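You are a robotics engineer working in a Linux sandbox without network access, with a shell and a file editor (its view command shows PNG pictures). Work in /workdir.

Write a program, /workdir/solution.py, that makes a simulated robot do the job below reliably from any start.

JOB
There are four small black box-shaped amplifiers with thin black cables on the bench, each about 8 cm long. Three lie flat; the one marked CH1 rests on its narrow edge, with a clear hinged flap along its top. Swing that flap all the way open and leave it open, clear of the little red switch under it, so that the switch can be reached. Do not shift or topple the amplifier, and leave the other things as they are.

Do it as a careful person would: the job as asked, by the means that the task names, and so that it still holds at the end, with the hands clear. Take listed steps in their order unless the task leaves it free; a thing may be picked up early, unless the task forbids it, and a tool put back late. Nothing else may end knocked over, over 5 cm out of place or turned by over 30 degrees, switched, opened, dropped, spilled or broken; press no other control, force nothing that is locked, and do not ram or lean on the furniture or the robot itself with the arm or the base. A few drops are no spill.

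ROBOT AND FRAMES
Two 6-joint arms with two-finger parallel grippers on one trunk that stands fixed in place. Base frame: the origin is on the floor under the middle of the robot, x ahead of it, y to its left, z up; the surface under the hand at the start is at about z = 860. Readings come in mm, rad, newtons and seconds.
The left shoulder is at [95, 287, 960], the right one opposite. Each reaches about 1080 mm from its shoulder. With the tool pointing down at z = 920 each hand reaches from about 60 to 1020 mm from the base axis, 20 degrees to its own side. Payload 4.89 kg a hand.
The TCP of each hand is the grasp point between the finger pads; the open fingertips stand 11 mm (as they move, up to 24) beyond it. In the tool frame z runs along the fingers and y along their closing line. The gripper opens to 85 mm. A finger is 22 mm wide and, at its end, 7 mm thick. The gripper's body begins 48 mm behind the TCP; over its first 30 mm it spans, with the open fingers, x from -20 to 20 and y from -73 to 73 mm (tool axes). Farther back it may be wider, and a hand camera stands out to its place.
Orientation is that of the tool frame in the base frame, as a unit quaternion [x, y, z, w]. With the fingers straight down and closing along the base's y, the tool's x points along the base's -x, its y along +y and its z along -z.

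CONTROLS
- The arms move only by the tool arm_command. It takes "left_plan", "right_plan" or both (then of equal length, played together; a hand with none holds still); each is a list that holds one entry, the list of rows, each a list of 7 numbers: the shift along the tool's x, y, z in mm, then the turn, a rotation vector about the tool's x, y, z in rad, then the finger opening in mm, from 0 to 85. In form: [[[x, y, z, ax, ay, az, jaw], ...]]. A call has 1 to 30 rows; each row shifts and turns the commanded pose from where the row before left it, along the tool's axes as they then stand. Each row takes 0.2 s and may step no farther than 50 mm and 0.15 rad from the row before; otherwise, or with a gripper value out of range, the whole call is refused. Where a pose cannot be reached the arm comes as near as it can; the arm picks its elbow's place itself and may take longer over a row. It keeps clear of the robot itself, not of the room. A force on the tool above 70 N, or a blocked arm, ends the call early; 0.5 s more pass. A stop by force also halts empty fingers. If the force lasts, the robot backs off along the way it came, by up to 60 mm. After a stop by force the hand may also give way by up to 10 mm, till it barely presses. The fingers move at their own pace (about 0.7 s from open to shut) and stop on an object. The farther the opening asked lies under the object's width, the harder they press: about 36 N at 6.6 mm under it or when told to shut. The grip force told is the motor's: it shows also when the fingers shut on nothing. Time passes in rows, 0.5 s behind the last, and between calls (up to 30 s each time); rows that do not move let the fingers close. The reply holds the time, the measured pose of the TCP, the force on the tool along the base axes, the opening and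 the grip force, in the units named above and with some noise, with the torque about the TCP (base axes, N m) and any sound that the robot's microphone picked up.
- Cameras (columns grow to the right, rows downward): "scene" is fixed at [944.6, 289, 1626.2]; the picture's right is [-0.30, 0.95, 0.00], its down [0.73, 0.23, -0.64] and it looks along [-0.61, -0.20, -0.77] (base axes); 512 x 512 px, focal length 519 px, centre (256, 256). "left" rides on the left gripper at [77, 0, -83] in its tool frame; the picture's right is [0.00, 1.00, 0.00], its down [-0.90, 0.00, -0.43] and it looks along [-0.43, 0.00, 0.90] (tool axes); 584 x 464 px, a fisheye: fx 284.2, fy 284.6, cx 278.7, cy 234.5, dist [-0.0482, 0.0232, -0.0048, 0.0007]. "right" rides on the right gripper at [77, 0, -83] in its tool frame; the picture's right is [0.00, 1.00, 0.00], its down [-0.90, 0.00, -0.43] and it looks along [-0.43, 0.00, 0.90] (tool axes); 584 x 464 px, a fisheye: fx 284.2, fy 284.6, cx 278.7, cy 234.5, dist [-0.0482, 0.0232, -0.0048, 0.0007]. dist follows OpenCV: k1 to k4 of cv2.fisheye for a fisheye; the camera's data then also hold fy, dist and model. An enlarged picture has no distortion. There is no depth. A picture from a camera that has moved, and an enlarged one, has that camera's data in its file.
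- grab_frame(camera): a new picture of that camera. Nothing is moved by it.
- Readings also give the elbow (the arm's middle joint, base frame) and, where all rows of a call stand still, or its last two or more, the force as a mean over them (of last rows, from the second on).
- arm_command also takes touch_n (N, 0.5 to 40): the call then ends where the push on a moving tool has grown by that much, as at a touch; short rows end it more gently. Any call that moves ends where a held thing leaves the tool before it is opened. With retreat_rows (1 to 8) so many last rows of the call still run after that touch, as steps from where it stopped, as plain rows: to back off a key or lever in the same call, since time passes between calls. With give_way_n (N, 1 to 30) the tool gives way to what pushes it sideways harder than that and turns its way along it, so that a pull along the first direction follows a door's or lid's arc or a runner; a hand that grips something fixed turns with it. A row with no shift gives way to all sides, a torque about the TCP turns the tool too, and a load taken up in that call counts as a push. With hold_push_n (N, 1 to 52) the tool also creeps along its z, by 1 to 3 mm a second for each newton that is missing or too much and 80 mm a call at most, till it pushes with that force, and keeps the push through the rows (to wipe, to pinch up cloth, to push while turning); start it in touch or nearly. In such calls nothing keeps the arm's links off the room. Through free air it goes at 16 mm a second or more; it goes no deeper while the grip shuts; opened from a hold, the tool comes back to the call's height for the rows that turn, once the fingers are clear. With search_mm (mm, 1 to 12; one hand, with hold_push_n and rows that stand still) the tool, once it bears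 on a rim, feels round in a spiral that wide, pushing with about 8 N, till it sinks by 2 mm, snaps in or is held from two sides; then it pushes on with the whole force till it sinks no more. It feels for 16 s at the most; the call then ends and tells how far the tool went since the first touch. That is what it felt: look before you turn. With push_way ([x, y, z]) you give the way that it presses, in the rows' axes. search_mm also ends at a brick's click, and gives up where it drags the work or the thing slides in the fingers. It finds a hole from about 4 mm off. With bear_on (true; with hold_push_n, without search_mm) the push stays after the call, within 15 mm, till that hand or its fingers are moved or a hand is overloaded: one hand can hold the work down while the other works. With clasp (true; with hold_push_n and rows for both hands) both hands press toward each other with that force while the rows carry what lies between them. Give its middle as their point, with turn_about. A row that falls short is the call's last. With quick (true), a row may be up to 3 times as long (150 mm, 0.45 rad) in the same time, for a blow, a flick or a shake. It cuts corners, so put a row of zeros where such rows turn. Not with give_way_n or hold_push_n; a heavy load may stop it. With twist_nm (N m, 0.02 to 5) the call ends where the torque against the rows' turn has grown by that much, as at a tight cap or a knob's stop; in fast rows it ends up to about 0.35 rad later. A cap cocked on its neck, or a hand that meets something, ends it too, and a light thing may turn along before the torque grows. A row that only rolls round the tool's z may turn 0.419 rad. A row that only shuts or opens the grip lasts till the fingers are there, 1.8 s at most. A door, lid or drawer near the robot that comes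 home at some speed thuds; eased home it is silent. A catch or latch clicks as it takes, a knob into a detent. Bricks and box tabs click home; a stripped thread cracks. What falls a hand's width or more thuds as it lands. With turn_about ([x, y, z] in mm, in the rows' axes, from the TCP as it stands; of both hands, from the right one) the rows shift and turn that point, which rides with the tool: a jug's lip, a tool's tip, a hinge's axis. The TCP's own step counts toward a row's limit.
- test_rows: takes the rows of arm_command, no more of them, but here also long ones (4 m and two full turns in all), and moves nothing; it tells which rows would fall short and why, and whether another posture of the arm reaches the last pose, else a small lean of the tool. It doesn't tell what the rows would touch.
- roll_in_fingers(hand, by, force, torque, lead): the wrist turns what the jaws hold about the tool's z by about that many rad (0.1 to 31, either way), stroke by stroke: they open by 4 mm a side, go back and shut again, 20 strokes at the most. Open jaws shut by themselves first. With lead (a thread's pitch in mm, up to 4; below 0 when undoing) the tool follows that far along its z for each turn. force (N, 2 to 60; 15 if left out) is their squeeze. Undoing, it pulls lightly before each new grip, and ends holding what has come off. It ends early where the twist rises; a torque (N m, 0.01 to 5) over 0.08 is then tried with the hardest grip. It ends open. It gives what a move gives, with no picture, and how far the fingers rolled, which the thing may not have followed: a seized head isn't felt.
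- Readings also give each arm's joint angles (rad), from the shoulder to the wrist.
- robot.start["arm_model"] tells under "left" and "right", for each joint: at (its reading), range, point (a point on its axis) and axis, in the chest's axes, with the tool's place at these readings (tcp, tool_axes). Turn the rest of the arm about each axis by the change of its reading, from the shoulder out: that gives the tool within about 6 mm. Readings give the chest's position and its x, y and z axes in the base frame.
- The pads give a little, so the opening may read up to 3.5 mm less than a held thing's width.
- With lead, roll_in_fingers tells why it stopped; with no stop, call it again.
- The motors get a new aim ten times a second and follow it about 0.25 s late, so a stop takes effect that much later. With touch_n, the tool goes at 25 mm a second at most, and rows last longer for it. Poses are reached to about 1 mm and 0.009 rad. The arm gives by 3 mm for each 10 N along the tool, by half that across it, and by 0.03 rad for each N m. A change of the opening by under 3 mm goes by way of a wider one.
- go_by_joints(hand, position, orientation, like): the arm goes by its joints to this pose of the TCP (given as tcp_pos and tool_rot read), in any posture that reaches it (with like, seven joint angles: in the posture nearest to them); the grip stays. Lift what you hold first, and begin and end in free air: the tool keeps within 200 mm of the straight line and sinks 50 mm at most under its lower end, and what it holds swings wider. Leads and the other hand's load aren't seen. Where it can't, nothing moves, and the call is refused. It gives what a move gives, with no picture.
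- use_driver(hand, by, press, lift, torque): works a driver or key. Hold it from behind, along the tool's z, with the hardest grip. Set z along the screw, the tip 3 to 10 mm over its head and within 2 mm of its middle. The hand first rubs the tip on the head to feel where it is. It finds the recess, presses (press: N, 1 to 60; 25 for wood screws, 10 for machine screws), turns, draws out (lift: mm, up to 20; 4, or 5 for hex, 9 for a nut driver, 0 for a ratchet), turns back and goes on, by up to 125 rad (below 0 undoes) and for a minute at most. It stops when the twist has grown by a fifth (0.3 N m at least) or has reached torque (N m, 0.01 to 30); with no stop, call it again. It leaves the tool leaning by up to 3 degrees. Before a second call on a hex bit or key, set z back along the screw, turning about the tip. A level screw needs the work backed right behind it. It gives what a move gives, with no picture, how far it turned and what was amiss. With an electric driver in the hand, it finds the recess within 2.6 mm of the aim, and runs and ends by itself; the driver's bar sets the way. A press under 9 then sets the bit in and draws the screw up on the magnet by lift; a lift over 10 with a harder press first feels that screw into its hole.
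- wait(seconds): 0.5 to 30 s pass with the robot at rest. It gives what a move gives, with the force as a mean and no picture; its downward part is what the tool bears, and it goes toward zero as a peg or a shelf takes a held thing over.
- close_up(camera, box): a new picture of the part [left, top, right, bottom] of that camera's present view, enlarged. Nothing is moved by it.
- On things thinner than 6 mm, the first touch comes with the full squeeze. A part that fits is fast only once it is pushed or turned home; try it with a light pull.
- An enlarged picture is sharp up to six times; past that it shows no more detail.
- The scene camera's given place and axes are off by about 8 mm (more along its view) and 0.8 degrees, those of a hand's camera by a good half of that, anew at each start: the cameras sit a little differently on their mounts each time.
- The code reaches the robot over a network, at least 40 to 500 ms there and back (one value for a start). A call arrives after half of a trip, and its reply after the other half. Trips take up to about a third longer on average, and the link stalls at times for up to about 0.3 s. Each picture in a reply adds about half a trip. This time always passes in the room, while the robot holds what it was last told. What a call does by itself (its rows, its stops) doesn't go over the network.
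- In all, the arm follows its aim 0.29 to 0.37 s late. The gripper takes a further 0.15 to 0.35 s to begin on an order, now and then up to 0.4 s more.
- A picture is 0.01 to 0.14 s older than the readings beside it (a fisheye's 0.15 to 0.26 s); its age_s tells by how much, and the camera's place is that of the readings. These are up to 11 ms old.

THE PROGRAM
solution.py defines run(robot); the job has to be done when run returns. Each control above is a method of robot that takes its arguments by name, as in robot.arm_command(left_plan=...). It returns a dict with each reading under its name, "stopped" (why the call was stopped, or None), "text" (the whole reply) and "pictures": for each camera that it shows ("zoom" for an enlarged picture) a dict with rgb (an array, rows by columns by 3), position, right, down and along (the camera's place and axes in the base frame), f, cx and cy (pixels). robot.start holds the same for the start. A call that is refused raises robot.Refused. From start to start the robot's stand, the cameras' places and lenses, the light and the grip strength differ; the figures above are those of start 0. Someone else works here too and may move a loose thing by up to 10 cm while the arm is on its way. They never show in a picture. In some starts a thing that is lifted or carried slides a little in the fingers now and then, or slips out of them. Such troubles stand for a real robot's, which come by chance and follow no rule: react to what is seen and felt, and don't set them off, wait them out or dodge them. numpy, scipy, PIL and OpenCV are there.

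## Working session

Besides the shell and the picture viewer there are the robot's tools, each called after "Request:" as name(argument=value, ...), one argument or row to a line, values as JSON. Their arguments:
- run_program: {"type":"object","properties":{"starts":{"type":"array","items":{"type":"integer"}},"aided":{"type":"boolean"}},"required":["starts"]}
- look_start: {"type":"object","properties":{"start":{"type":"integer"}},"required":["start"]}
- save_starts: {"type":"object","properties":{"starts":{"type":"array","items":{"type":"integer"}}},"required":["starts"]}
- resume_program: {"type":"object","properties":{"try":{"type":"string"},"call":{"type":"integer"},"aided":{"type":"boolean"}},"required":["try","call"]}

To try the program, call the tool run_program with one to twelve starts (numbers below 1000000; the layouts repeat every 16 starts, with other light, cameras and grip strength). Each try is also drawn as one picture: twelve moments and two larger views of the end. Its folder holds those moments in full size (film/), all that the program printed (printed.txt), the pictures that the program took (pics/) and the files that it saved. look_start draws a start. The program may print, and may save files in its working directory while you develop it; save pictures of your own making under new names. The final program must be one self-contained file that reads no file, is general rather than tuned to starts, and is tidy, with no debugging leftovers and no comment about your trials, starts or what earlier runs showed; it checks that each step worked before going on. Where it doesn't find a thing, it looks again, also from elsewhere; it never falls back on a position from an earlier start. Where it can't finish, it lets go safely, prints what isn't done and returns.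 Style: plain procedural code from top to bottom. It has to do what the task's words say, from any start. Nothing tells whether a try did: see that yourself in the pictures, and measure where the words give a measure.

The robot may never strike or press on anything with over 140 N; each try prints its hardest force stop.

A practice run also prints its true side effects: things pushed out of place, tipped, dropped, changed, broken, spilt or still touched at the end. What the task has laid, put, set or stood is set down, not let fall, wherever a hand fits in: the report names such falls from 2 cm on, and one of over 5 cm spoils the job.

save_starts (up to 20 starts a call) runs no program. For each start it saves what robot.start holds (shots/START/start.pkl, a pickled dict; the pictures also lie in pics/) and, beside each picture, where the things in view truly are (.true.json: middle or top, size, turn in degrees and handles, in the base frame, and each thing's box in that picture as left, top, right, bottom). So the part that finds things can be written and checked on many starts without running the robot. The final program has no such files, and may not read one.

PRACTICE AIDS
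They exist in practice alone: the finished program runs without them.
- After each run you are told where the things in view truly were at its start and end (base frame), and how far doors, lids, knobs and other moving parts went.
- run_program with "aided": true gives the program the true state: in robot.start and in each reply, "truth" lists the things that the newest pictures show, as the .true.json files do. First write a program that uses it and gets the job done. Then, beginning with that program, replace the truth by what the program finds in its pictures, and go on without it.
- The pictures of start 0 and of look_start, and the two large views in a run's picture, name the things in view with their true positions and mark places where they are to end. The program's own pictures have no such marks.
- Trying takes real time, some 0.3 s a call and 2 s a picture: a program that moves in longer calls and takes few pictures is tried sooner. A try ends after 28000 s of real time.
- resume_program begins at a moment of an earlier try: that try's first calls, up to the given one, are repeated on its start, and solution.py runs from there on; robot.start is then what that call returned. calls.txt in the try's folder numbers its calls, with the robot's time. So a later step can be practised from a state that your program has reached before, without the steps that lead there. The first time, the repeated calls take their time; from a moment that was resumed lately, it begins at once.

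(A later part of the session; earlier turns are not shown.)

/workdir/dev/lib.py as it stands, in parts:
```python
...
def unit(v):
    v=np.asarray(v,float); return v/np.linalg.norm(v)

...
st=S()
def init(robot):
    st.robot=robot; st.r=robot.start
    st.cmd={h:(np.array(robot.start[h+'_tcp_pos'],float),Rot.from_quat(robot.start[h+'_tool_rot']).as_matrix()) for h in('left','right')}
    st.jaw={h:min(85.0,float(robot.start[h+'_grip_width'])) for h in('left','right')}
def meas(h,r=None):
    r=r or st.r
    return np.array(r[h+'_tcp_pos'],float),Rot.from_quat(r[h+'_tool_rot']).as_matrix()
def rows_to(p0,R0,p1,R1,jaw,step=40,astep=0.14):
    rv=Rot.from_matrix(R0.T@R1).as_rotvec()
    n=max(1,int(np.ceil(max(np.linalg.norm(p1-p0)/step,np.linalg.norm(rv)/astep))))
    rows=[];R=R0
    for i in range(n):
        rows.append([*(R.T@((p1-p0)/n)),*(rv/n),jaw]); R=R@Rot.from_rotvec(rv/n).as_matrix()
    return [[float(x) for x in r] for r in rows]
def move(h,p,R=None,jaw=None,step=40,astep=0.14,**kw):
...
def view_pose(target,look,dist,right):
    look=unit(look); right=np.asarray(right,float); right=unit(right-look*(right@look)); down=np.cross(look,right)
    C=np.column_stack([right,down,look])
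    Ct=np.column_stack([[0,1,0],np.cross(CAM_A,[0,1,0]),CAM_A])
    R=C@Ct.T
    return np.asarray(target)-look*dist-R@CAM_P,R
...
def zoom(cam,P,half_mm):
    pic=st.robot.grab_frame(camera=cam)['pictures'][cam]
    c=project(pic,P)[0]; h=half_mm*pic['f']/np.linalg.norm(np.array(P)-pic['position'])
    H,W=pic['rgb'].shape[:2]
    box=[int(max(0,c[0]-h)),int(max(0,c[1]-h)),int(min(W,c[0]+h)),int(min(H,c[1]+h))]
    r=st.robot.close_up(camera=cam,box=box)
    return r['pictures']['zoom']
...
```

Request:
run_program(
  starts=[0],
  aided=true,
)

```text
start 0: the program ran to its end; ended at 13 s after 20 calls; force stops 0; side effects: none; picture: runs/002_start0/film.png
truly, at the start (base frame, mm): fibre amplifier cover middle [567.0, 66.0, 888.0], turned to -0.0 degrees (shut 0.0, open 110.0); carton lid middle [477.0, -312.0, 972.0], turned to -0.0 degrees (shut 0.0, open 175.0); slot sensor plug middle [705.0, 286.0, 864.0], turned -55.0 degrees; angled pick head middle [626.0, -94.0, 871.0], turned 49.0 degrees; grey cable coil middle [509.0, -98.0, 867.0], turned -10.0 degrees; grey sensor lead middle [570.0, -170.0, 866.0]; angled pick head plunger middle [636.0, -143.0, 873.0], slid to -0.0 (shut 0.0, open 5.0); sprung pick pad middle [628.0, -57.0, 875.0], slid to -0.0 (shut 0.0, open 3.0); black sensor lead middle [729.0, 254.0, 867.0]; grey sensor lead middle [664.0, -102.0, 870.0]; side pick head plunger middle [638.0, -216.0, 872.0], slid to -0.0 (shut 0.0, open 5.0); sprung pick pad middle [685.0, -138.0, 876.0], slid to -0.0 (shut 0.0, open 3.0); fibre amplifier cover middle [622.0, -13.0, 874.0], turned to 0.0 degrees (shut 0.0, open 110.0); side pick head middle [675.0, -178.0, 871.0], turned -89.0 degrees; parts carton middle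 [475.0, -312.0, 916.0], turned 91.0 degrees; fibre amplifier middle [631.0, 1.0, 876.0], turned 124.0 degrees
truly, at the end (base frame, mm): fibre amplifier cover middle [567.0, 66.0, 888.0], turned to -0.0 degrees (shut 0.0, open 110.0); fibre amplifier middle [577.0, 29.0, 865.0], turned 76.0 degrees; black sensor lead middle [603.0, 30.0, 874.0]; fibre amplifier middle [569.0, 72.0, 872.0], turned 75.0 degrees; fibre amplifier cover middle [590.0, 20.0, 865.0], turned to 0.0 degrees (shut 0.0, open 110.0); black sensor lead middle [577.0, 65.0, 864.0]; fibre amplifier cover middle [622.0, -13.0, 874.0], turned to 0.0 degrees (shut 0.0, open 110.0); cable marker sleeve middle [587.0, 74.0, 863.0], turned 35.0 degrees; black cable coil middle [624.0, 14.0, 867.0], turned -97.0 degrees; fibre amplifier middle [631.0, 1.0, 876.0], turned 124.0 degrees; black sensor lead middle [610.0, 76.0, 868.0]; black cable coil middle [520.0, 96.0, 870.0], turned 47.0 degrees; sprung pick pad middle [628.0, -57.0, 875.0], slid to -0.0 (shut 0.0, open 3.0); black sensor lead middle [568.0, 121.0, 867.0]; black cable hank middle [659.0, 34.0, 865.0], turned -47.0 degrees; fibre amplifier middle [613.0, 112.0, 867.0], turned 108.0 degrees
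truly, parts that move: fibre amplifier cover turns from 0 (shut) to 110 (open) degrees: -0 at the start, -0 to -0 on the way, -0 at the end; carton lid turns from 0 (shut) to 175 (open) degrees: -0 at the start, -0 to -0 on the way, -0 at the end; angled pick head plunger slides from 0 (shut) to 5 (open) mm: -0 at the start, -0 to -0 on the way, -0 at the end; sprung pick pad slides from 0 (shut) to 3 (open) mm: -0 at the start, -0 to -0 on the way, -0 at the end; side pick head plunger slides from 0 (shut) to 5 (open) mm: -0 at the start, -0 to -0 on the way, -0 at the end; fibre amplifier cover turns from 0 (shut) to 110 (open) degrees: 0 at the start, 0 to 0 on the way, 0 at the end; fibre amplifier cover turns from 0 (shut) to 110 (open) degrees: -0 at the start, -0 to -0 on the way, -0 at the end; fibre amplifier cover turns from 0 (shut) to 110 (open) degrees: 0 at the start, 0 to 0 on the way, 0 at the end
<class 'list'> [{'name': 'fibre amplifier cover', 'centre': [567.0, 66.0, 888.0], 'handles': [[559.0, 37.0, 888.0]], 'moves': 'turns', 'axis': [-0.97, 0.26, 0.0], 'pivot': [576.0, 99.0, 886.0], 'now': -0.0, 'shut_open': [0.0, 110.0]}, {'name': 'carton lid', 'centre': [477.0, -312.0, 972.0], 'handles': [[559.0, -31
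right t 2.9 aim [593.7  70.  964.9] err [-0.6 -0.8 -0.8] aerr 0.005 F [-0.4, 1.1, -0.1] w 85.5 0.0 None
clock: 2.9
left_tcp_pos: [627.2, 431.1, 1090.7]
left_tool_rot: [0.0, 1.0, 0.0, 0.0]
left_contact_force: [0.7, 0.4, 0.8]
left_moment: [-0.01, 0.01, 0.03]
left_grip_width: 85.5
left_gripper_force: 0.0
left_joint angles: [-0.258, 0.147, 0.0, 1.545, 1.693, 1.571, -0.258]
left_elbow: [121.7, 428.9, 1381.2]
right_tcp_pos: [593.1, 69.2, 964.1]
right_tool_rot: [-0.001, 0.985, -0.002, -0.171]
right_contact_force: [-0.4, 1.1, -0.1]
right_moment: [-0.01, -0.04, -0.05]
right_grip_width: 85.5
right_gripper_force: 0.0
right_joint angles: [0.503, 0.752, 0.0, 0.942, 1.389, 1.412, 0.476]
right_elbow: [312.9, -275.5, 1272.0]
right joints allow a turn about the tool's z of: [2.443, -3.491]
chest position: [0.1, -0.1, 960.0]
chest axes: [[1.0, 0.0, 0.0], [0.0, 1.0, 0.0], [0.0, 0.0, 1.0]]
dict_keys([])
{'position': array([ 548.9,   69.5, 1068. ]), 'right': array([-0.0028,  1.    , -0.0033]), 'down': array([0.9949, 0.003 , 0.101 ]), 'along': array([ 0.101 , -0.003 , -0.9949]), 'f': 933.7, 'cx': 287.0, 'cy': 293.8, 'age_s': 0.215, 'rgb': (584, 584, 3)}
right t 6.9 aim [514.2  84.6 960.5] err [ 0.4 -0.1 -0.1] aerr 0.004 F [-0.1, -0.1, -0.4] w 85.5 0.1 None
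right t 11.0 aim [555.   21.1 993.9] err [ 0.5 -0.  -0.1] aerr 0.006 F [-0.8, 0.5, 0.6] w 85.5 0.0 None
right t 11.9 aim [555.   21.1 963.9] err [ 0.4 -0.   0.1] aerr 0.002 F [0.6, 0.7, 0.2] w 85.5 0.1 None
```

```bash
cd /workdir; ls runs/002_start0 runs/002_start0/*/; cat runs/002_start0/calls.txt; cat > dev/mont.py <<'EOF'
import sys,glob,cv2,numpy as np
out=sys.argv[1]; cols=int(sys.argv[2]); size=int(sys.argv[3]); fs=sys.argv[4:]
ims=[]
for f in fs:
    im=cv2.imread(f); s=size/max(im.shape[:2]); im=cv2.resize(im,None,fx=s,fy=s,interpolation=cv2.INTER_AREA if s<1 else cv2.INTER_CUBIC)
    c=np.zeros((size,size,3),np.uint8); c[:im.shape[0],:im.shape[1]]=im[:size,:size]
    cv2.putText(c,'/'.join(f.split('/')[-3:]).replace('/pics',''),(3,14),0,0.45,(0,255,255),1)
    ims.append(c)
while len(ims)%cols: ims.append(np.zeros_like(ims[0]))
cv2.imwrite(out,np.vstack([np.hstack(ims[i:i+cols]) for i in range(0,len(ims),cols)]))
EOF
python3 dev/mont.py pics/m.png 3 584 runs/002_start0/pics/*zoom*.png
```

```text
runs/002_start0:
calls.txt
film
film.png
pics
printed.txt
solution.py

runs/002_start0/film/:
00_0s.png
01_0s.png
02_7s.png
03_7s.png
04_7s.png
05_7s.png
06_12s.png
07_12s.png
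08_12s.png
09_12s.png
10_13s.png
11_13s.png

runs/002_start0/pics/:
000_left.json
000_left.png
000_right.json
000_right.png
000_scene.json
000_scene.png
002_right.json
002_right.png
003_zoom.json
003_zoom.png
004_right.json
004_right.png
005_zoom.json
005_zoom.png
006_right.json
006_right.png
007_zoom.json
007_zoom.png
010_right.json
010_right.png
011_zoom.json
011_zoom.png
012_right.json
012_right.png
013_zoom.json
013_zoom.png
014_right.json
014_right.png
015_zoom.json
015_zoom.png
018_right.json
018_right.png
020_zoom.json
020_zoom.png
021_right.json
021_right.png
022_zoom.json
022_zoom.png
1 2.9 s arm_command
2 3.0 s grab_frame
3 3.2 s close_up
4 3.4 s grab_frame
5 3.6 s close_up
6 3.7 s grab_frame
7 3.9 s close_up
8 6.9 s arm_command
9 7.0 s grab_frame
10 7.2 s close_up
11 7.3 s grab_frame
12 7.5 s close_up
13 7.7 s grab_frame
14 7.9 s close_up
15 11.0 s arm_command
16 11.9 s arm_command
17 12.0 s grab_frame
18 12.2 s close_up
19 12.4 s grab_frame
20 12.5 s close_up
```

View /workdir/pics/m.png

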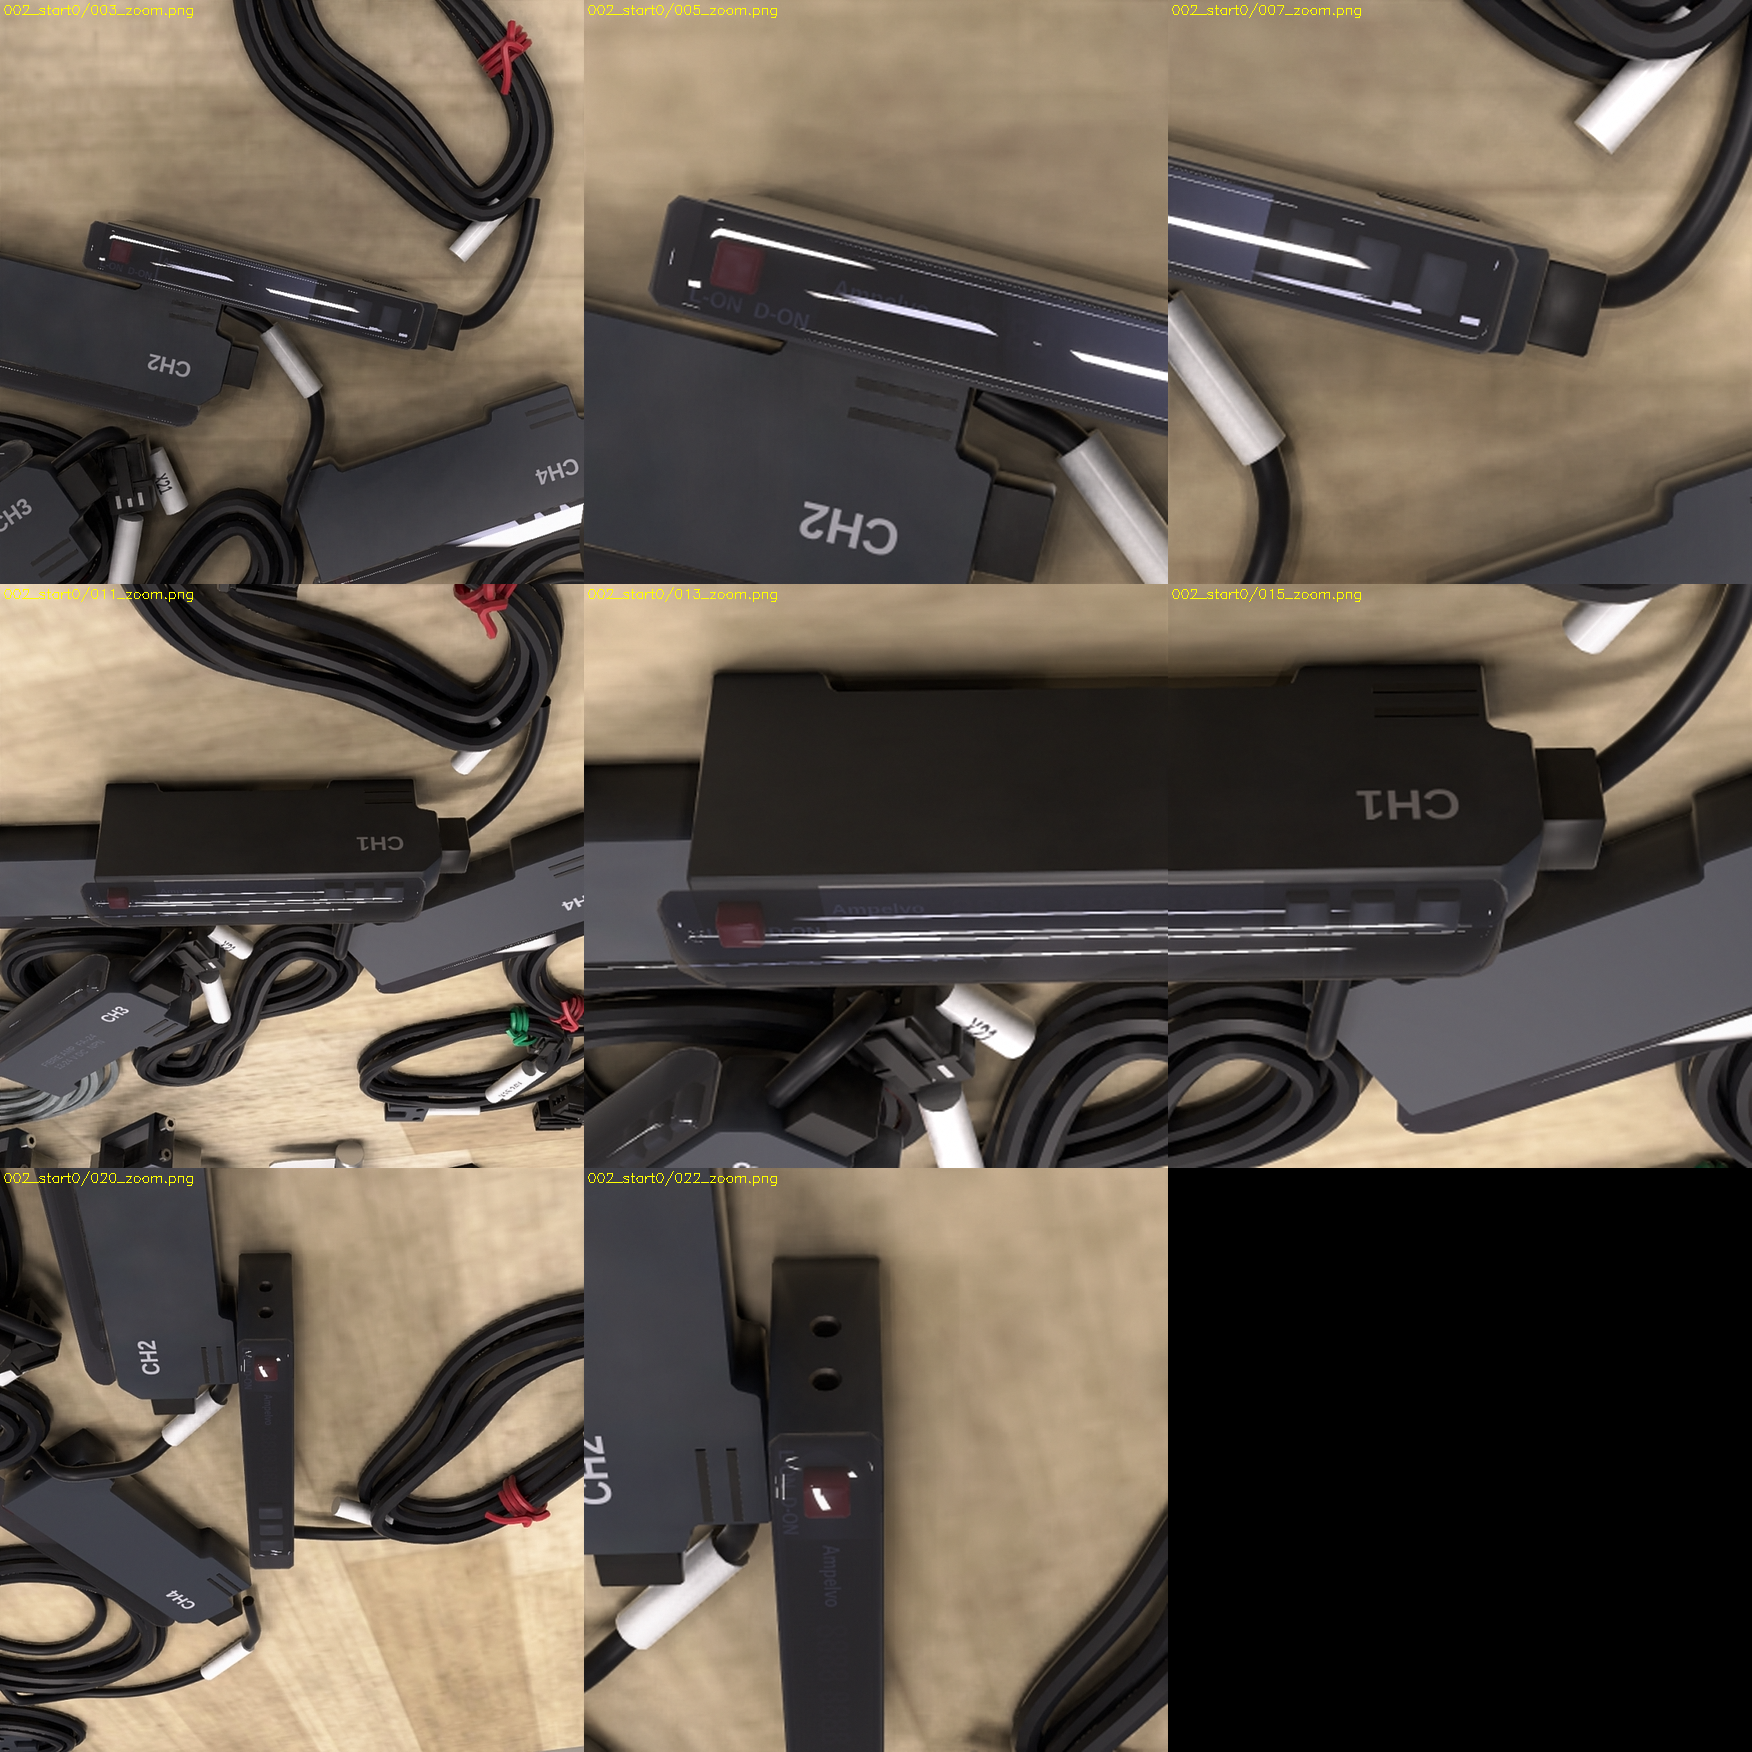

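```bash
cd /workdir; cat > dev/e2.py <<'EOF'
Z=np.array([0,0,1.])
def tool(u,phi,side=-1):
    z=-np.cos(phi)*Z-np.sin(phi)*u
    x=side*(np.cos(phi)*u-np.sin(phi)*Z)
    return np.column_stack([x,np.cross(z,x),z])
def run(robot):
    init(robot)
    piv=np.array([576.,99.4,886]); u=unit([-0.26,-0.966,0]); n=np.cross([0,0,1],u)
    for h in ('right','left'):
      for side in (-1,1):
        p0,R0=st.cmd[h]
        rows=[]
        seq=[(piv+u*60+Z*150,tool(u,0,side))]
        for th in range(0,121,15):
            t=np.radians(th); R=tool(u,np.radians(50)-t,side)
            seq.append((piv+60*(np.cos(t)*u+np.sin(t)*Z)-R[:,2]*24,R))
        for p,R in seq:
            rows.append([*map(float,R0.T@(p-p0)),*map(float,Rot.from_matrix(R0.T@R).as_rotvec()),20.]); p0,R0=p,R
        r=robot.test_rows(**{h+'_plan':[rows]})
        print(h,side,r['text'])
    R=tool(u,0)
    for jaw in (0,10,20):
        move('right',[470,10,895],R,jaw)
        move('right',[470,10,875],R,jaw,step=1,touch_n=2)
        r=robot.wait(seconds=1); print(r['right_tcp_pos'],r['right_contact_force'])
        move('right',[470,10,900],R,jaw)
        robot.grab_frame(camera='right')
    print(st.r['text'])
EOF
cat dev/lib.py dev/e2.py > solution.py
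```

```text
(no output)
```

Request:
run_program(
  starts=[0],
)

```text
start 0: the program ran to its end; ended at 25 s after 19 calls; force stops 0; side effects: none; picture: runs/003_start0/film.png
truly, at the start (base frame, mm): fibre amplifier cover middle [567.0, 66.0, 888.0], turned to -0.0 degrees (shut 0.0, open 110.0); carton lid middle [477.0, -312.0, 972.0], turned to -0.0 degrees (shut 0.0, open 175.0); slot sensor plug middle [705.0, 286.0, 864.0], turned -55.0 degrees; angled pick head middle [626.0, -94.0, 871.0], turned 49.0 degrees; grey cable coil middle [509.0, -98.0, 867.0], turned -10.0 degrees; grey sensor lead middle [570.0, -170.0, 866.0]; angled pick head plunger middle [636.0, -143.0, 873.0], slid to -0.0 (shut 0.0, open 5.0); sprung pick pad middle [628.0, -57.0, 875.0], slid to -0.0 (shut 0.0, open 3.0); black sensor lead middle [729.0, 254.0, 867.0]; grey sensor lead middle [664.0, -102.0, 870.0]; side pick head plunger middle [638.0, -216.0, 872.0], slid to -0.0 (shut 0.0, open 5.0); sprung pick pad middle [685.0, -138.0, 876.0], slid to -0.0 (shut 0.0, open 3.0); fibre amplifier cover middle [622.0, -13.0, 874.0], turned to 0.0 degrees (shut 0.0, open 110.0); side pick head middle [675.0, -178.0, 871.0], turned -89.0 degrees; parts carton middle [475.0, -312.0, 916.0], turned 91.0 degrees; fibre amplifier middle [631.0, 1.0, 876.0], turned 124.0 degrees
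truly, at the end (base frame, mm): fibre amplifier cover middle [567.0, 66.0, 888.0], turned to -0.0 degrees (shut 0.0, open 110.0); black cable coil middle [520.0, 96.0, 870.0], turned 47.0 degrees; fibre amplifier middle [577.0, 29.0, 865.0], turned 76.0 degrees; fibre amplifier middle [569.0, 72.0, 872.0], turned 75.0 degrees; grey cable coil middle [509.0, -98.0, 867.0], turned -10.0 degrees; fibre amplifier cover middle [590.0, 20.0, 865.0], turned to 0.0 degrees (shut 0.0, open 110.0); black sensor lead middle [603.0, 30.0, 874.0]; cable marker sleeve middle [587.0, 74.0, 863.0], turned 35.0 degrees; black sensor lead middle [568.0, 121.0, 867.0]; black cable coil middle [624.0, 14.0, 867.0], turned -97.0 degrees; fibre amplifier cover middle [622.0, -13.0, 874.0], turned to 0.0 degrees (shut 0.0, open 110.0); black sensor lead middle [610.0, 76.0, 868.0]; fibre amplifier middle [631.0, 1.0, 876.0], turned 124.0 degrees; sprung pick pad middle [628.0, -57.0, 875.0], slid to -0.0 (shut 0.0, open 3.0); fibre amplifier middle [613.0, 112.0, 867.0], turned 108.0 degrees; angled pick head middle [626.0, -94.0, 871.0], turned 49.0 degrees
truly, parts that move: fibre amplifier cover turns from 0 (shut) to 110 (open) degrees: -0 at the start, -0 to -0 on the way, -0 at the end; carton lid turns from 0 (shut) to 175 (open) degrees: -0 at the start, -0 to -0 on the way, -0 at the end; angled pick head plunger slides from 0 (shut) to 5 (open) mm: -0 at the start, -0 to -0 on the way, -0 at the end; sprung pick pad slides from 0 (shut) to 3 (open) mm: -0 at the start, -0 to -0 on the way, -0 at the end; side pick head plunger slides from 0 (shut) to 5 (open) mm: -0 at the start, -0 to -0 on the way, -0 at the end; fibre amplifier cover turns from 0 (shut) to 110 (open) degrees: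 0 at the start, 0 to 0 on the way, 0 at the end; fibre amplifier cover turns from 0 (shut) to 110 (open) degrees: 0 at the start, 0 to 0 on the way, 0 at the end
er posture of the arm reaches the last pose)
left 1 left hand would fall short: row 2, 3, 4 (row 2: the arm would meet the other arm; short by 101.0 mm and 0.646 rad; another posture of the arm reaches the last pose)
right t 4.1 aim [470.  10. 895.] err [ 0.4  0.5 -0.1] aerr 0.006 F [-0.3, 1.1, -0.3] w 0.0 27.4 None
right t 7.4 aim [470.  10. 875.] err [ 0.1 -0.7  8.8] aerr 0.003 F [-1.0, 0.2, 0.8] w 0.0 27.2 stopped in row 13 (right hand): the force on the tool changed by as much as was asked; the commanded pose now lies on the row's line, as far along as the tool got
[470.1, 9.3, 883.8] [1.2, 0.7, 0.2]
right t 9.9 aim [470.  10. 900.] err [-0.5  0.6 -0.6] aerr 0.004 F [0.2, -0.1, -0.3] w 0.0 26.8 None
right t 11.5 aim [470.  10. 895.] err [-0.3  0.6 -0.6] aerr 0.004 F [-0.6, 0.6, -0.2] w 10.3 0.0 None
right t 14.7 aim [470.  10. 875.] err [-0.3  0.7  9.4] aerr 0.004 F [0.8, 0.4, 0.3] w 10.3 0.1 stopped in row 13 (right hand): the force on the tool changed by as much as was asked; the commanded pose now lies on the row's line, as far along as the tool got
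[469.7, 10.7, 884.4] [0.8, 0.7, -0.2]
right t 17.2 aim [470.  10. 900.] err [ 0.5 -0.1 -0.6] aerr 0.009 F [0.4, 0.8, -0.7] w 10.3 0.0 None
right t 18.8 aim [470.  10. 895.] err [ 0.3 -0.1 -0.5] aerr 0.003 F [-0.1, -0.5, -0.2] w 20.1 0.1 None
right t 22.0 aim [470.  10. 875.] err [0.5 0.2 9.2] aerr 0.003 F [0.0, -0.7, -0.1] w 20.1 0.1 stopped in row 13 (right hand): the force on the tool changed by as much as was asked; the commanded pose now lies on the row's line, as far along as the tool got
[470.5, 10.3, 884.3] [0.2, -0.5, 0.7]
right t 24.5 aim [470.  10. 900.] err [-0.8 -0.4 -0.2] aerr 0.013 F [0.4, -0.5, 0.2] w 20.1 0.0 None
clock: 24.5
left_tcp_pos: [627.3, 431.3, 1090.6]
left_tool_rot: [0.0, 1.0, 0.0, 0.0]
left_contact_force: [-0.2, -0.9, 0.1]
left_moment: [0.02, 0.01, -0.04]
left_grip_width: 85.5
left_gripper_force: 0.1
left_joint angles: [-0.258, 0.147, 0.0, 1.545, 1.693, 1.571, -0.258]
left_elbow: [121.7, 428.9, 1381.2]
right_tcp_pos: [469.2, 9.6, 899.8]
right_tool_rot: [0.796, 0.605, 0.005, -0.001]
right_contact_force: [0.4, -0.5, 0.2]
right_moment: [-0.05, 0.01, 0.0]
right_grip_width: 20.1
right_gripper_force: 0.0
right_joint angles: [0.581, 0.358, 0.0, 1.798, 2.166, 1.567, 2.423]
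right_elbow: [183.1, -331.1, 1357.2]
right joints allow a turn about the tool's z of: [0.524, -5.411]
chest position: [0.2, -0.0, 960.0]
chest axes: [[1.0, 0.0, -0.0001], [0.0, 1.0, -0.0001], [0.0001, 0.0001, 1.0]]
```

```bash
cd /workdir; head -5 runs/003_start0/printed.txt; python3 dev/mont.py pics/m.png 3 584 $(ls runs/003_start0/pics/*right.png | tail -3) runs/003_start0/film/0[369]*
```

```text
right -1 right hand would fall short: row 8, 9, 10 (row 8: joint 3 at its end (1 is at the shoulder); short by 4.0 mm and 0.052 rad; no clear posture reaches the last pose from here)
right 1 right hand would fall short: row 8, 9, 10 (row 8: joint 3 at its end (1 is at the shoulder); short by 4.0 mm and 0.052 rad; no clear posture reaches the last pose from here)
left -1 left hand would fall short: row 2, 3, 4 (row 2: the arm would meet the other arm; short by 101.0 mm and 0.646 rad; another posture of the arm reaches the last pose)
left 1 left hand would fall short: row 2, 3, 4 (row 2: the arm would meet the other arm; short by 101.0 mm and 0.646 rad; another posture of the arm reaches the last pose)
right t 4.1 aim [470.  10. 895.] err [ 0.4  0.5 -0.1] aerr 0.006 F [-0.3, 1.1, -0.3] w 0.0 27.4 None
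```

View /workdir/pics/m.png

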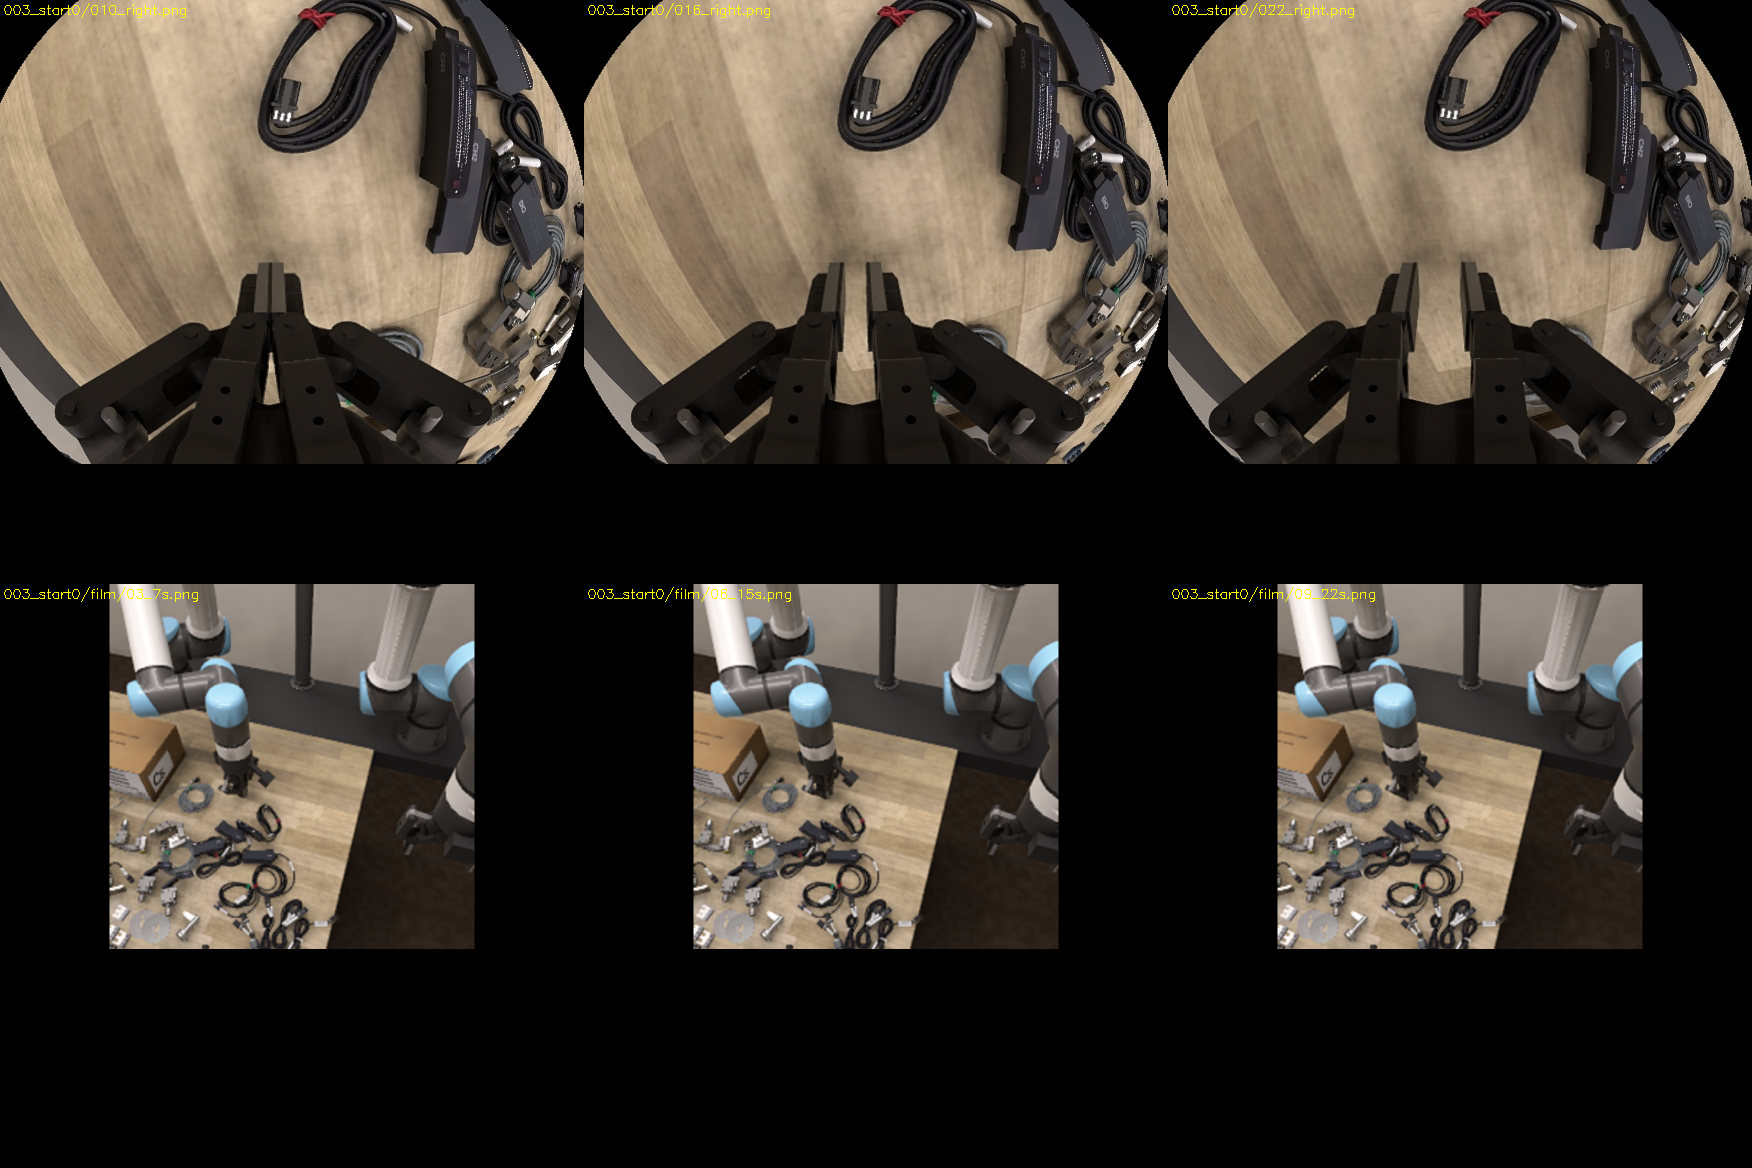

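```bash
cd /workdir; cat >> dev/lib.py <<'EOF'
Z=np.array([0,0,1.])
def tool(u,phi,side=-1):
    z=-np.cos(phi)*Z-np.sin(phi)*u
    x=side*(np.cos(phi)*u-np.sin(phi)*Z)
    return np.column_stack([x,np.cross(z,x),z])
def settle(h,p,R,jaw=None,n=3,tol=0.2):
    for i in range(n):
        pm,Rm=meas(h); pc,Rc=st.cmd[h]
        if np.linalg.norm(pm-p)<tol and Rot.from_matrix(R.T@Rm).magnitude()<0.003: break
        move(h,pc+(p-pm),R@Rm.T@Rc,jaw)
    print('settled',np.round(meas(h)[0]-p,2),np.round(Rot.from_matrix(meas(h)[1]@R.T).as_rotvec(),4))
def arc(h,piv,axis,ang,jaw=None,da=0.05,**kw):
    p0,R0=st.cmd[h]; jaw=st.jaw[h] if jaw is None else jaw
    pm,Rm=meas(h)
    pv=piv+(p0-pm)
    n=int(np.ceil(abs(ang)/da)); rows=[]; p,R=p0,R0
    for i in range(1,n+1):
        Q=Rot.from_rotvec(axis*ang*i/n).as_matrix()
        p1,R1=pv+Q@(p0-pv),Q@R0
        rows+=rows_to(p,R,p1,R1,jaw,50,0.15); p,R=p1,R1
    st.r=st.robot.arm_command(**{h+'_plan':[rows]},**kw); st.jaw[h]=jaw
    st.cmd[h]=(p,R) if not st.r['stopped'] else meas(h)
    pm,Rm=meas(h)
    print(h,'arc t',st.r['clock'],'err',np.round(pm-p,1),np.round(Rot.from_matrix(Rm@R.T).as_rotvec(),3),'F',st.r[h+'_contact_force'],st.r[h+'_moment'],'w',st.r[h+'_grip_width'],st.r[h+'_gripper_force'],st.r['stopped'], [l for l in st.r['text'].split('\n') if 'sound' in l or 'hear' in l])
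def tell(cam):
    r=st.robot.grab_frame(camera=cam)
    for t in r.get('truth',[]):
        if (t['name']=='fibre amplifier cover' and abs(t['axis'][2])<0.5) or (t['name']=='fibre amplifier' and t['size'][1]<15): print('   TRUE',{k:v for k,v in t.items() if k in('centre','now','pivot','yaw','tilt','axis','foot_top_z')})
EOF
cat > dev/e3.py <<'EOF'
def run(robot):
    init(robot)
    piv=np.array([576.,99.4,886]); u=unit([-np.cos(np.radians(75)),-np.sin(np.radians(75)),0]); n=np.cross([0,0,1],u)
    ax=np.cross(u,Z)
    R=tool(u,0)
    g=piv+u*55; g[2]=886.5+24.3
    move('right',g+Z*60,R,22)
    move('right',g+Z*10,R,22); settle('right',g+Z*10,R)
    zoom('right',piv+u*50,30)
    move('right',st.cmd['right'][0]-Z*10,step=3,touch_n=3); settle('right',g,R)
    zoom('right',piv+u*50,30); tell('right')
    for j in (16,12.5,8.5):
        move('right',st.cmd['right'][0],jaw=j)
    tell('right');zoom('right',piv+u*50,30)
    for i in range(4):
        arc('right',piv,ax,np.radians(10),da=0.03); tell('right')
    zoom('right',piv+u*20,50)
    move('right',st.cmd['right'][0],jaw=22); tell('right')
    p,R=st.cmd['right']
    move('right',p-R[:,2]*40); tell('right')
    robot.wait(seconds=3); tell('right')
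    p,R=view_pose(piv+u*30,n*1.0-Z*0.7,220,-u)
    move('right',st.cmd['right'][0]+Z*80)
    move('right',p+Z*60,R,85);move('right',p,R,85); zoom('right',piv+u*30+Z*10,55)
EOF
cat dev/lib.py dev/e3.py > solution.py
```

```text
(no output)
```

Request:
run_program(
  starts=[0],
  aided=true,
)

```text
start 0: the program ran to its end; ended at 38 s after 41 calls; force stops 0; side effects: none; picture: runs/004_start0/film.png
truly, at the start (base frame, mm): fibre amplifier cover middle [567.0, 66.0, 888.0], turned to -0.0 degrees (shut 0.0, open 110.0); carton lid middle [477.0, -312.0, 972.0], turned to -0.0 degrees (shut 0.0, open 175.0); slot sensor plug middle [705.0, 286.0, 864.0], turned -55.0 degrees; angled pick head middle [626.0, -94.0, 871.0], turned 49.0 degrees; grey cable coil middle [509.0, -98.0, 867.0], turned -10.0 degrees; grey sensor lead middle [570.0, -170.0, 866.0]; angled pick head plunger middle [636.0, -143.0, 873.0], slid to -0.0 (shut 0.0, open 5.0); sprung pick pad middle [628.0, -57.0, 875.0], slid to -0.0 (shut 0.0, open 3.0); black sensor lead middle [729.0, 254.0, 867.0]; grey sensor lead middle [664.0, -102.0, 870.0]; side pick head plunger middle [638.0, -216.0, 872.0], slid to -0.0 (shut 0.0, open 5.0); sprung pick pad middle [685.0, -138.0, 876.0], slid to -0.0 (shut 0.0, open 3.0); fibre amplifier cover middle [622.0, -13.0, 874.0], turned to 0.0 degrees (shut 0.0, open 110.0); side pick head middle [675.0, -178.0, 871.0], turned -89.0 degrees; parts carton middle [475.0, -312.0, 916.0], turned 91.0 degrees; fibre amplifier middle [631.0, 1.0, 876.0], turned 124.0 degrees
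truly, at the end (base frame, mm): fibre amplifier cover middle [568.0, 75.0, 909.0], turned to 39.4 degrees (shut 0.0, open 110.0); black cable coil middle [520.0, 96.0, 870.0], turned 48.0 degrees; fibre amplifier mode switch middle [557.0, 40.0, 886.0], slid to 0.0 (shut 0.0, open 3.0); fibre amplifier middle [567.0, 72.0, 872.0], turned 73.0 degrees; black sensor lead middle [567.0, 120.0, 867.0]; cable marker sleeve middle [583.0, 54.0, 862.0], turned 60.0 degrees; black sensor lead middle [604.0, 66.0, 868.0]; fibre amplifier middle [578.0, 6.0, 865.0], turned 69.0 degrees; black sensor lead middle [603.0, 28.0, 874.0]; fibre amplifier middle [612.0, 112.0, 866.0], turned 108.0 degrees; black sensor lead middle [600.0, 163.0, 865.0]; fibre amplifier cover middle [591.0, -5.0, 865.0], turned to 0.0 degrees (shut 0.0, open 110.0); fibre amplifier cover middle [629.0, 111.0, 868.0], turned to -0.0 degrees (shut 0.0, open 110.0); black cable coil middle [625.0, 13.0, 867.0], turned -94.0 degrees; cable marker sleeve middle [615.0, 185.0, 863.0], turned 38.0 degrees; fibre amplifier cover middle [623.0, -14.0, 875.0], turned to 0.0 degrees (shut 0.0, open 110.0)
truly, parts that move: fibre amplifier cover turns from 0 (shut) to 110 (open) degrees: -0 at the start, -0 to 19.2 on the way, 19.2 at the end; carton lid turns from 0 (shut) to 175 (open) degrees: -0 at the start, -0 to -0 on the way, -0 at the end; angled pick head plunger slides from 0 (shut) to 5 (open) mm: -0 at the start, -0 to -0 on the way, -0 at the end; sprung pick pad slides from 0 (shut) to 3 (open) mm: -0 at the start, -0 to -0 on the way, -0 at the end; side pick head plunger slides from 0 (shut) to 5 (open) mm: -0 at the start, -0 to -0 on the way, -0 at the end; fibre amplifier cover turns from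 0 (shut) to 110 (open) degrees: 0 at the start, 0 to 0 on the way, 0 at the end; fibre amplifier cover turns from 0 (shut) to 110 (open) degrees: 0 at the start, 0 to 0 on the way, 0 at the end; fibre amplifier cover turns from 0 (shut) to 110 (open) degrees: -0 at the start, -0 to -0 on the way, -0 at the end
ilt': 1, 'foot_top_z': [860.0, 885.0]}
right arc t 19.4 err [-0.2 -0.1  0.1] [ 0.001 -0.004  0.002] F [0.0, 0.6, 0.0] [-0.02, -0.01, 0.0] w 9.6 4.2 None []
   TRUE {'centre': [568.0, 68.0, 894.0], 'axis': [-0.96, 0.27, 0.05], 'pivot': [576.0, 100.0, 887.0], 'now': 9.5}
   TRUE {'centre': [568.0, 73.0, 873.0], 'yaw': 74.0, 'tilt': 3, 'foot_top_z': [860.0, 886.0]}
right arc t 21.5 err [ 0.2 -0.6 -0.4] [-0.004 -0.004  0.002] F [-0.2, -0.8, 1.5] [0.02, 0.0, -0.01] w 9.6 3.5 None []
   TRUE {'centre': [568.0, 69.0, 899.0], 'axis': [-0.96, 0.27, 0.04], 'pivot': [576.0, 99.0, 886.0], 'now': 19.2}
   TRUE {'centre': [568.0, 72.0, 873.0], 'yaw': 74.0, 'tilt': 2, 'foot_top_z': [860.0, 885.0]}
right arc t 23.5 err [-0.6 -0.8  0.2] [-0.    -0.002  0.002] F [0.4, 0.4, -0.8] [0.02, 0.0, 0.01] w 9.6 3.6 None []
   TRUE {'centre': [569.0, 71.0, 905.0], 'axis': [-0.96, 0.28, 0.04], 'pivot': [576.0, 99.0, 887.0], 'now': 29.5}
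   TRUE {'centre': [568.0, 72.0, 873.0], 'yaw': 74.0, 'tilt': 2, 'foot_top_z': [860.0, 886.0]}
right arc t 25.6 err [-0.9 -1.4  0.1] [-0.001  0.004  0.006] F [-0.3, 0.3, 0.0] [-0.02, -0.03, 0.0] w 9.6 3.6 None []
   TRUE {'centre': [569.0, 74.0, 910.0], 'axis': [-0.96, 0.28, 0.04], 'pivot': [575.0, 99.0, 887.0], 'now': 39.4}
   TRUE {'centre': [567.0, 72.0, 873.0], 'yaw': 74.0, 'tilt': 2, 'foot_top_z': [860.0, 886.0]}
right t 27.4 aim [569.3  73.7 941.2] err [-0.9 -1.4 -0.1] aerr 0.007 F [0.5, 0.4, 0.1] w 22.2 0.0 None
   TRUE {'centre': [568.0, 75.0, 909.0], 'axis': [-0.96, 0.29, 0.0], 'pivot': [575.0, 99.0, 886.0], 'now': 39.4}
   TRUE {'centre': [567.0, 72.0, 872.0], 'yaw': 73.0, 'tilt': 0, 'foot_top_z': [860.0, 885.0]}
right t 28.8 aim [575.8  98.7 971.8] err [-0.7 -0.1 -0.8] aerr 0.007 F [0.4, 0.0, -0.1] w 22.2 0.1 None
   TRUE {'centre': [568.0, 75.0, 909.0], 'axis': [-0.96, 0.29, 0.0], 'pivot': [575.0, 99.0, 886.0], 'now': 39.4}
   TRUE {'centre': [567.0, 72.0, 872.0], 'yaw': 73.0, 'tilt': 0, 'foot_top_z': [860.0, 885.0]}
   TRUE {'centre': [568.0, 75.0, 909.0], 'axis': [-0.96, 0.29, 0.0], 'pivot': [575.0, 99.0, 886.0], 'now': 39.4}
   TRUE {'centre': [567.0, 72.0, 872.0], 'yaw': 73.0, 'tilt': 0, 'foot_top_z': [860.0, 885.0]}
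right t 33.6 aim [ 575.8   98.7 1051.8] err [ -1.7  -2.1 -71.5] aerr 0.007 F [0.9, -0.5, 0.7] w 22.2 0.1 None
right t 36.7 aim [ 498.4   89.1 1037.9] err [ -1.5  -3.6 -71.2] aerr 0.01 F [0.1, 0.1, -0.7] w 85.1 0.2 None
right t 37.8 aim [498.4  89.1 977.9] err [ -1.9  -3.3 -71.4] aerr 0.006 F [0.2, 0.1, 0.8] w 85.1 0.0 None
```

```bash
cd /workdir; d=$(ls -d runs/* | tail -1); cat $d/printed.txt; python3 dev/mont.py pics/m.png 3 584 $d/pics/*zoom.png
```

```text
right t 3.5 aim [561.8  46.3 970.8] err [0.  0.8 0.6] aerr 0.003 F [-0.5, 1.2, -0.1] w 22.3 0.1 None
right t 4.6 aim [561.8  46.3 920.8] err [-0.1 -0.3  0.3] aerr 0.001 F [-0.7, 0.3, 0.2] w 22.3 0.1 None
right t 5.5 aim [561.8  46.5 920.5] err [-0.2 -0.   0.1] aerr 0.003 F [0.6, -0.8, -1.2] w 22.3 0.2 None
right t 6.3 aim [562.   46.3 920.7] err [-0.4  0.2 -0.1] aerr 0.005 F [-0.1, 0.0, -0.2] w 22.3 0.1 None
right t 7.2 aim [562.2  46.1 920.9] err [-0.6  0.4 -0.3] aerr 0.007 F [0.1, -0.3, 0.4] w 22.3 0.0 None
settled [-0.16  0.23 -0.2 ] [ 0.0012 -0.0016  0.0008]
right t 9.1 aim [562.2  46.1 910.9] err [ 0.  -0.5  0.1] aerr 0.007 F [-0.2, -0.5, -0.3] w 22.3 0.0 None
right t 9.9 aim [561.7  46.8 910.7] err [-0.1  0.1 -0.4] aerr 0.006 F [0.6, 1.2, 0.7] w 22.3 0.3 None
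right t 10.8 aim [561.9  46.1 911.2] err [ 0.   0.7 -0.1] aerr 0.006 F [0.0, 1.1, 0.1] w 22.3 0.0 None
right t 11.7 aim [561.8  45.6 910.9] err [-0.6 -0.4  0. ] aerr 0.002 F [-0.4, -0.2, 0.2] w 22.3 0.1 None
settled [-0.56 -1.07  0.1 ] [-0.0016 -0.0012 -0.0036]
   TRUE {'centre': [567.0, 66.0, 888.0], 'axis': [-0.97, 0.26, 0.0], 'pivot': [576.0, 99.0, 886.0], 'now': -0.0}
   TRUE {'centre': [569.0, 72.0, 872.0], 'yaw': 75.0, 'tilt': 0, 'foot_top_z': [860.0, 885.0]}
right t 14.1 aim [561.8  45.6 910.9] err [-0.6 -0.3  0.1] aerr 0.002 F [-0.5, -0.2, -0.6] w 16.5 0.1 None
right t 15.6 aim [561.8  45.6 910.9] err [-0.6 -0.3  0.1] aerr 0.002 F [-0.2, 0.3, 0.5] w 12.1 0.1 None
right t 17.0 aim [561.8  45.6 910.9] err [-0.6 -0.3  0.1] aerr 0.002 F [-0.2, 0.4, 0.2] w 9.6 3.1 None
   TRUE {'centre': [567.0, 67.0, 888.0], 'axis': [-0.97, 0.26, -0.01], 'pivot': [576.0, 99.0, 886.0], 'now': -0.0}
   TRUE {'centre': [569.0, 72.0, 873.0], 'yaw': 75.0, 'tilt': 1, 'foot_top_z': [860.0, 885.0]}
right arc t 19.4 err [-0.2 -0.1  0.1] [ 0.001 -0.004  0.002] F [0.0, 0.6, 0.0] [-0.02, -0.01, 0.0] w 9.6 4.2 None []
   TRUE {'centre': [568.0, 68.0, 894.0], 'axis': [-0.96, 0.27, 0.05], 'pivot': [576.0, 100.0, 887.0], 'now': 9.5}
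   TRUE {'centre': [568.0, 73.0, 873.0], 'yaw': 74.0, 'tilt': 3, 'foot_top_z': [860.0, 886.0]}
right arc t 21.5 err [ 0.2 -0.6 -0.4] [-0.004 -0.004  0.002] F [-0.2, -0.8, 1.5] [0.02, 0.0, -0.01] w 9.6 3.5 None []
   TRUE {'centre': [568.0, 69.0, 899.0], 'axis': [-0.96, 0.27, 0.04], 'pivot': [576.0, 99.0, 886.0], 'now': 19.2}
   TRUE {'centre': [568.0, 72.0, 873.0], 'yaw': 74.0, 'tilt': 2, 'foot_top_z': [860.0, 885.0]}
right arc t 23.5 err [-0.6 -0.8  0.2] [-0.    -0.002  0.002] F [0.4, 0.4, -0.8] [0.02, 0.0, 0.01] w 9.6 3.6 None []
   TRUE {'centre': [569.0, 71.0, 905.0], 'axis': [-0.96, 0.28, 0.04], 'pivot': [576.0, 99.0, 887.0], 'now': 29.5}
   TRUE {'centre': [568.0, 72.0, 873.0], 'yaw': 74.0, 'tilt': 2, 'foot_top_z': [860.0, 886.0]}
right arc t 25.6 err [-0.9 -1.4  0.1] [-0.001  0.004  0.006] F [-0.3, 0.3, 0.0] [-0.02, -0.03, 0.0] w 9.6 3.6 None []
   TRUE {'centre': [569.0, 74.0, 910.0], 'axis': [-0.96, 0.28, 0.04], 'pivot': [575.0, 99.0, 887.0], 'now': 39.4}
   TRUE {'centre': [567.0, 72.0, 873.0], 'yaw': 74.0, 'tilt': 2, 'foot_top_z': [860.0, 886.0]}
right t 27.4 aim [569.3  73.7 941.2] err [-0.9 -1.4 -0.1] aerr 0.007 F [0.5, 0.4, 0.1] w 22.2 0.0 None
   TRUE {'centre': [568.0, 75.0, 909.0], 'axis': [-0.96, 0.29, 0.0], 'pivot': [575.0, 99.0, 886.0], 'now': 39.4}
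   TRUE {'centre': [567.0, 72.0, 872.0], 'yaw': 73.0, 'tilt': 0, 'foot_top_z': [860.0, 885.0]}
right t 28.8 aim [575.8  98.7 971.8] err [-0.7 -0.1 -0.8] aerr 0.007 F [0.4, 0.0, -0.1] w 22.2 0.1 None
   TRUE {'centre': [568.0, 75.0, 909.0], 'axis': [-0.96, 0.29, 0.0], 'pivot': [575.0, 99.0, 886.0], 'now': 39.4}
   TRUE {'centre': [567.0, 72.0, 872.0], 'yaw': 73.0, 'tilt': 0, 'foot_top_z': [860.0, 885.0]}
   TRUE {'centre': [568.0, 75.0, 909.0], 'axis': [-0.96, 0.29, 0.0], 'pivot': [575.0, 99.0, 886.0], 'now': 39.4}
   TRUE {'centre': [567.0, 72.0, 872.0], 'yaw': 73.0, 'tilt': 0, 'foot_top_z': [860.0, 885.0]}
right t 33.6 aim [ 575.8   98.7 1051.8] err [ -1.7  -2.1 -71.5] aerr 0.007 F [0.9, -0.5, 0.7] w 22.2 0.1 None
right t 36.7 aim [ 498.4   89.1 1037.9] err [ -1.5  -3.6 -71.2] aerr 0.01 F [0.1, 0.1, -0.7] w 85.1 0.2 None
right t 37.8 aim [498.4  89.1 977.9] err [ -1.9  -3.3 -71.4] aerr 0.006 F [0.2, 0.1, 0.8] w 85.1 0.0 None
```

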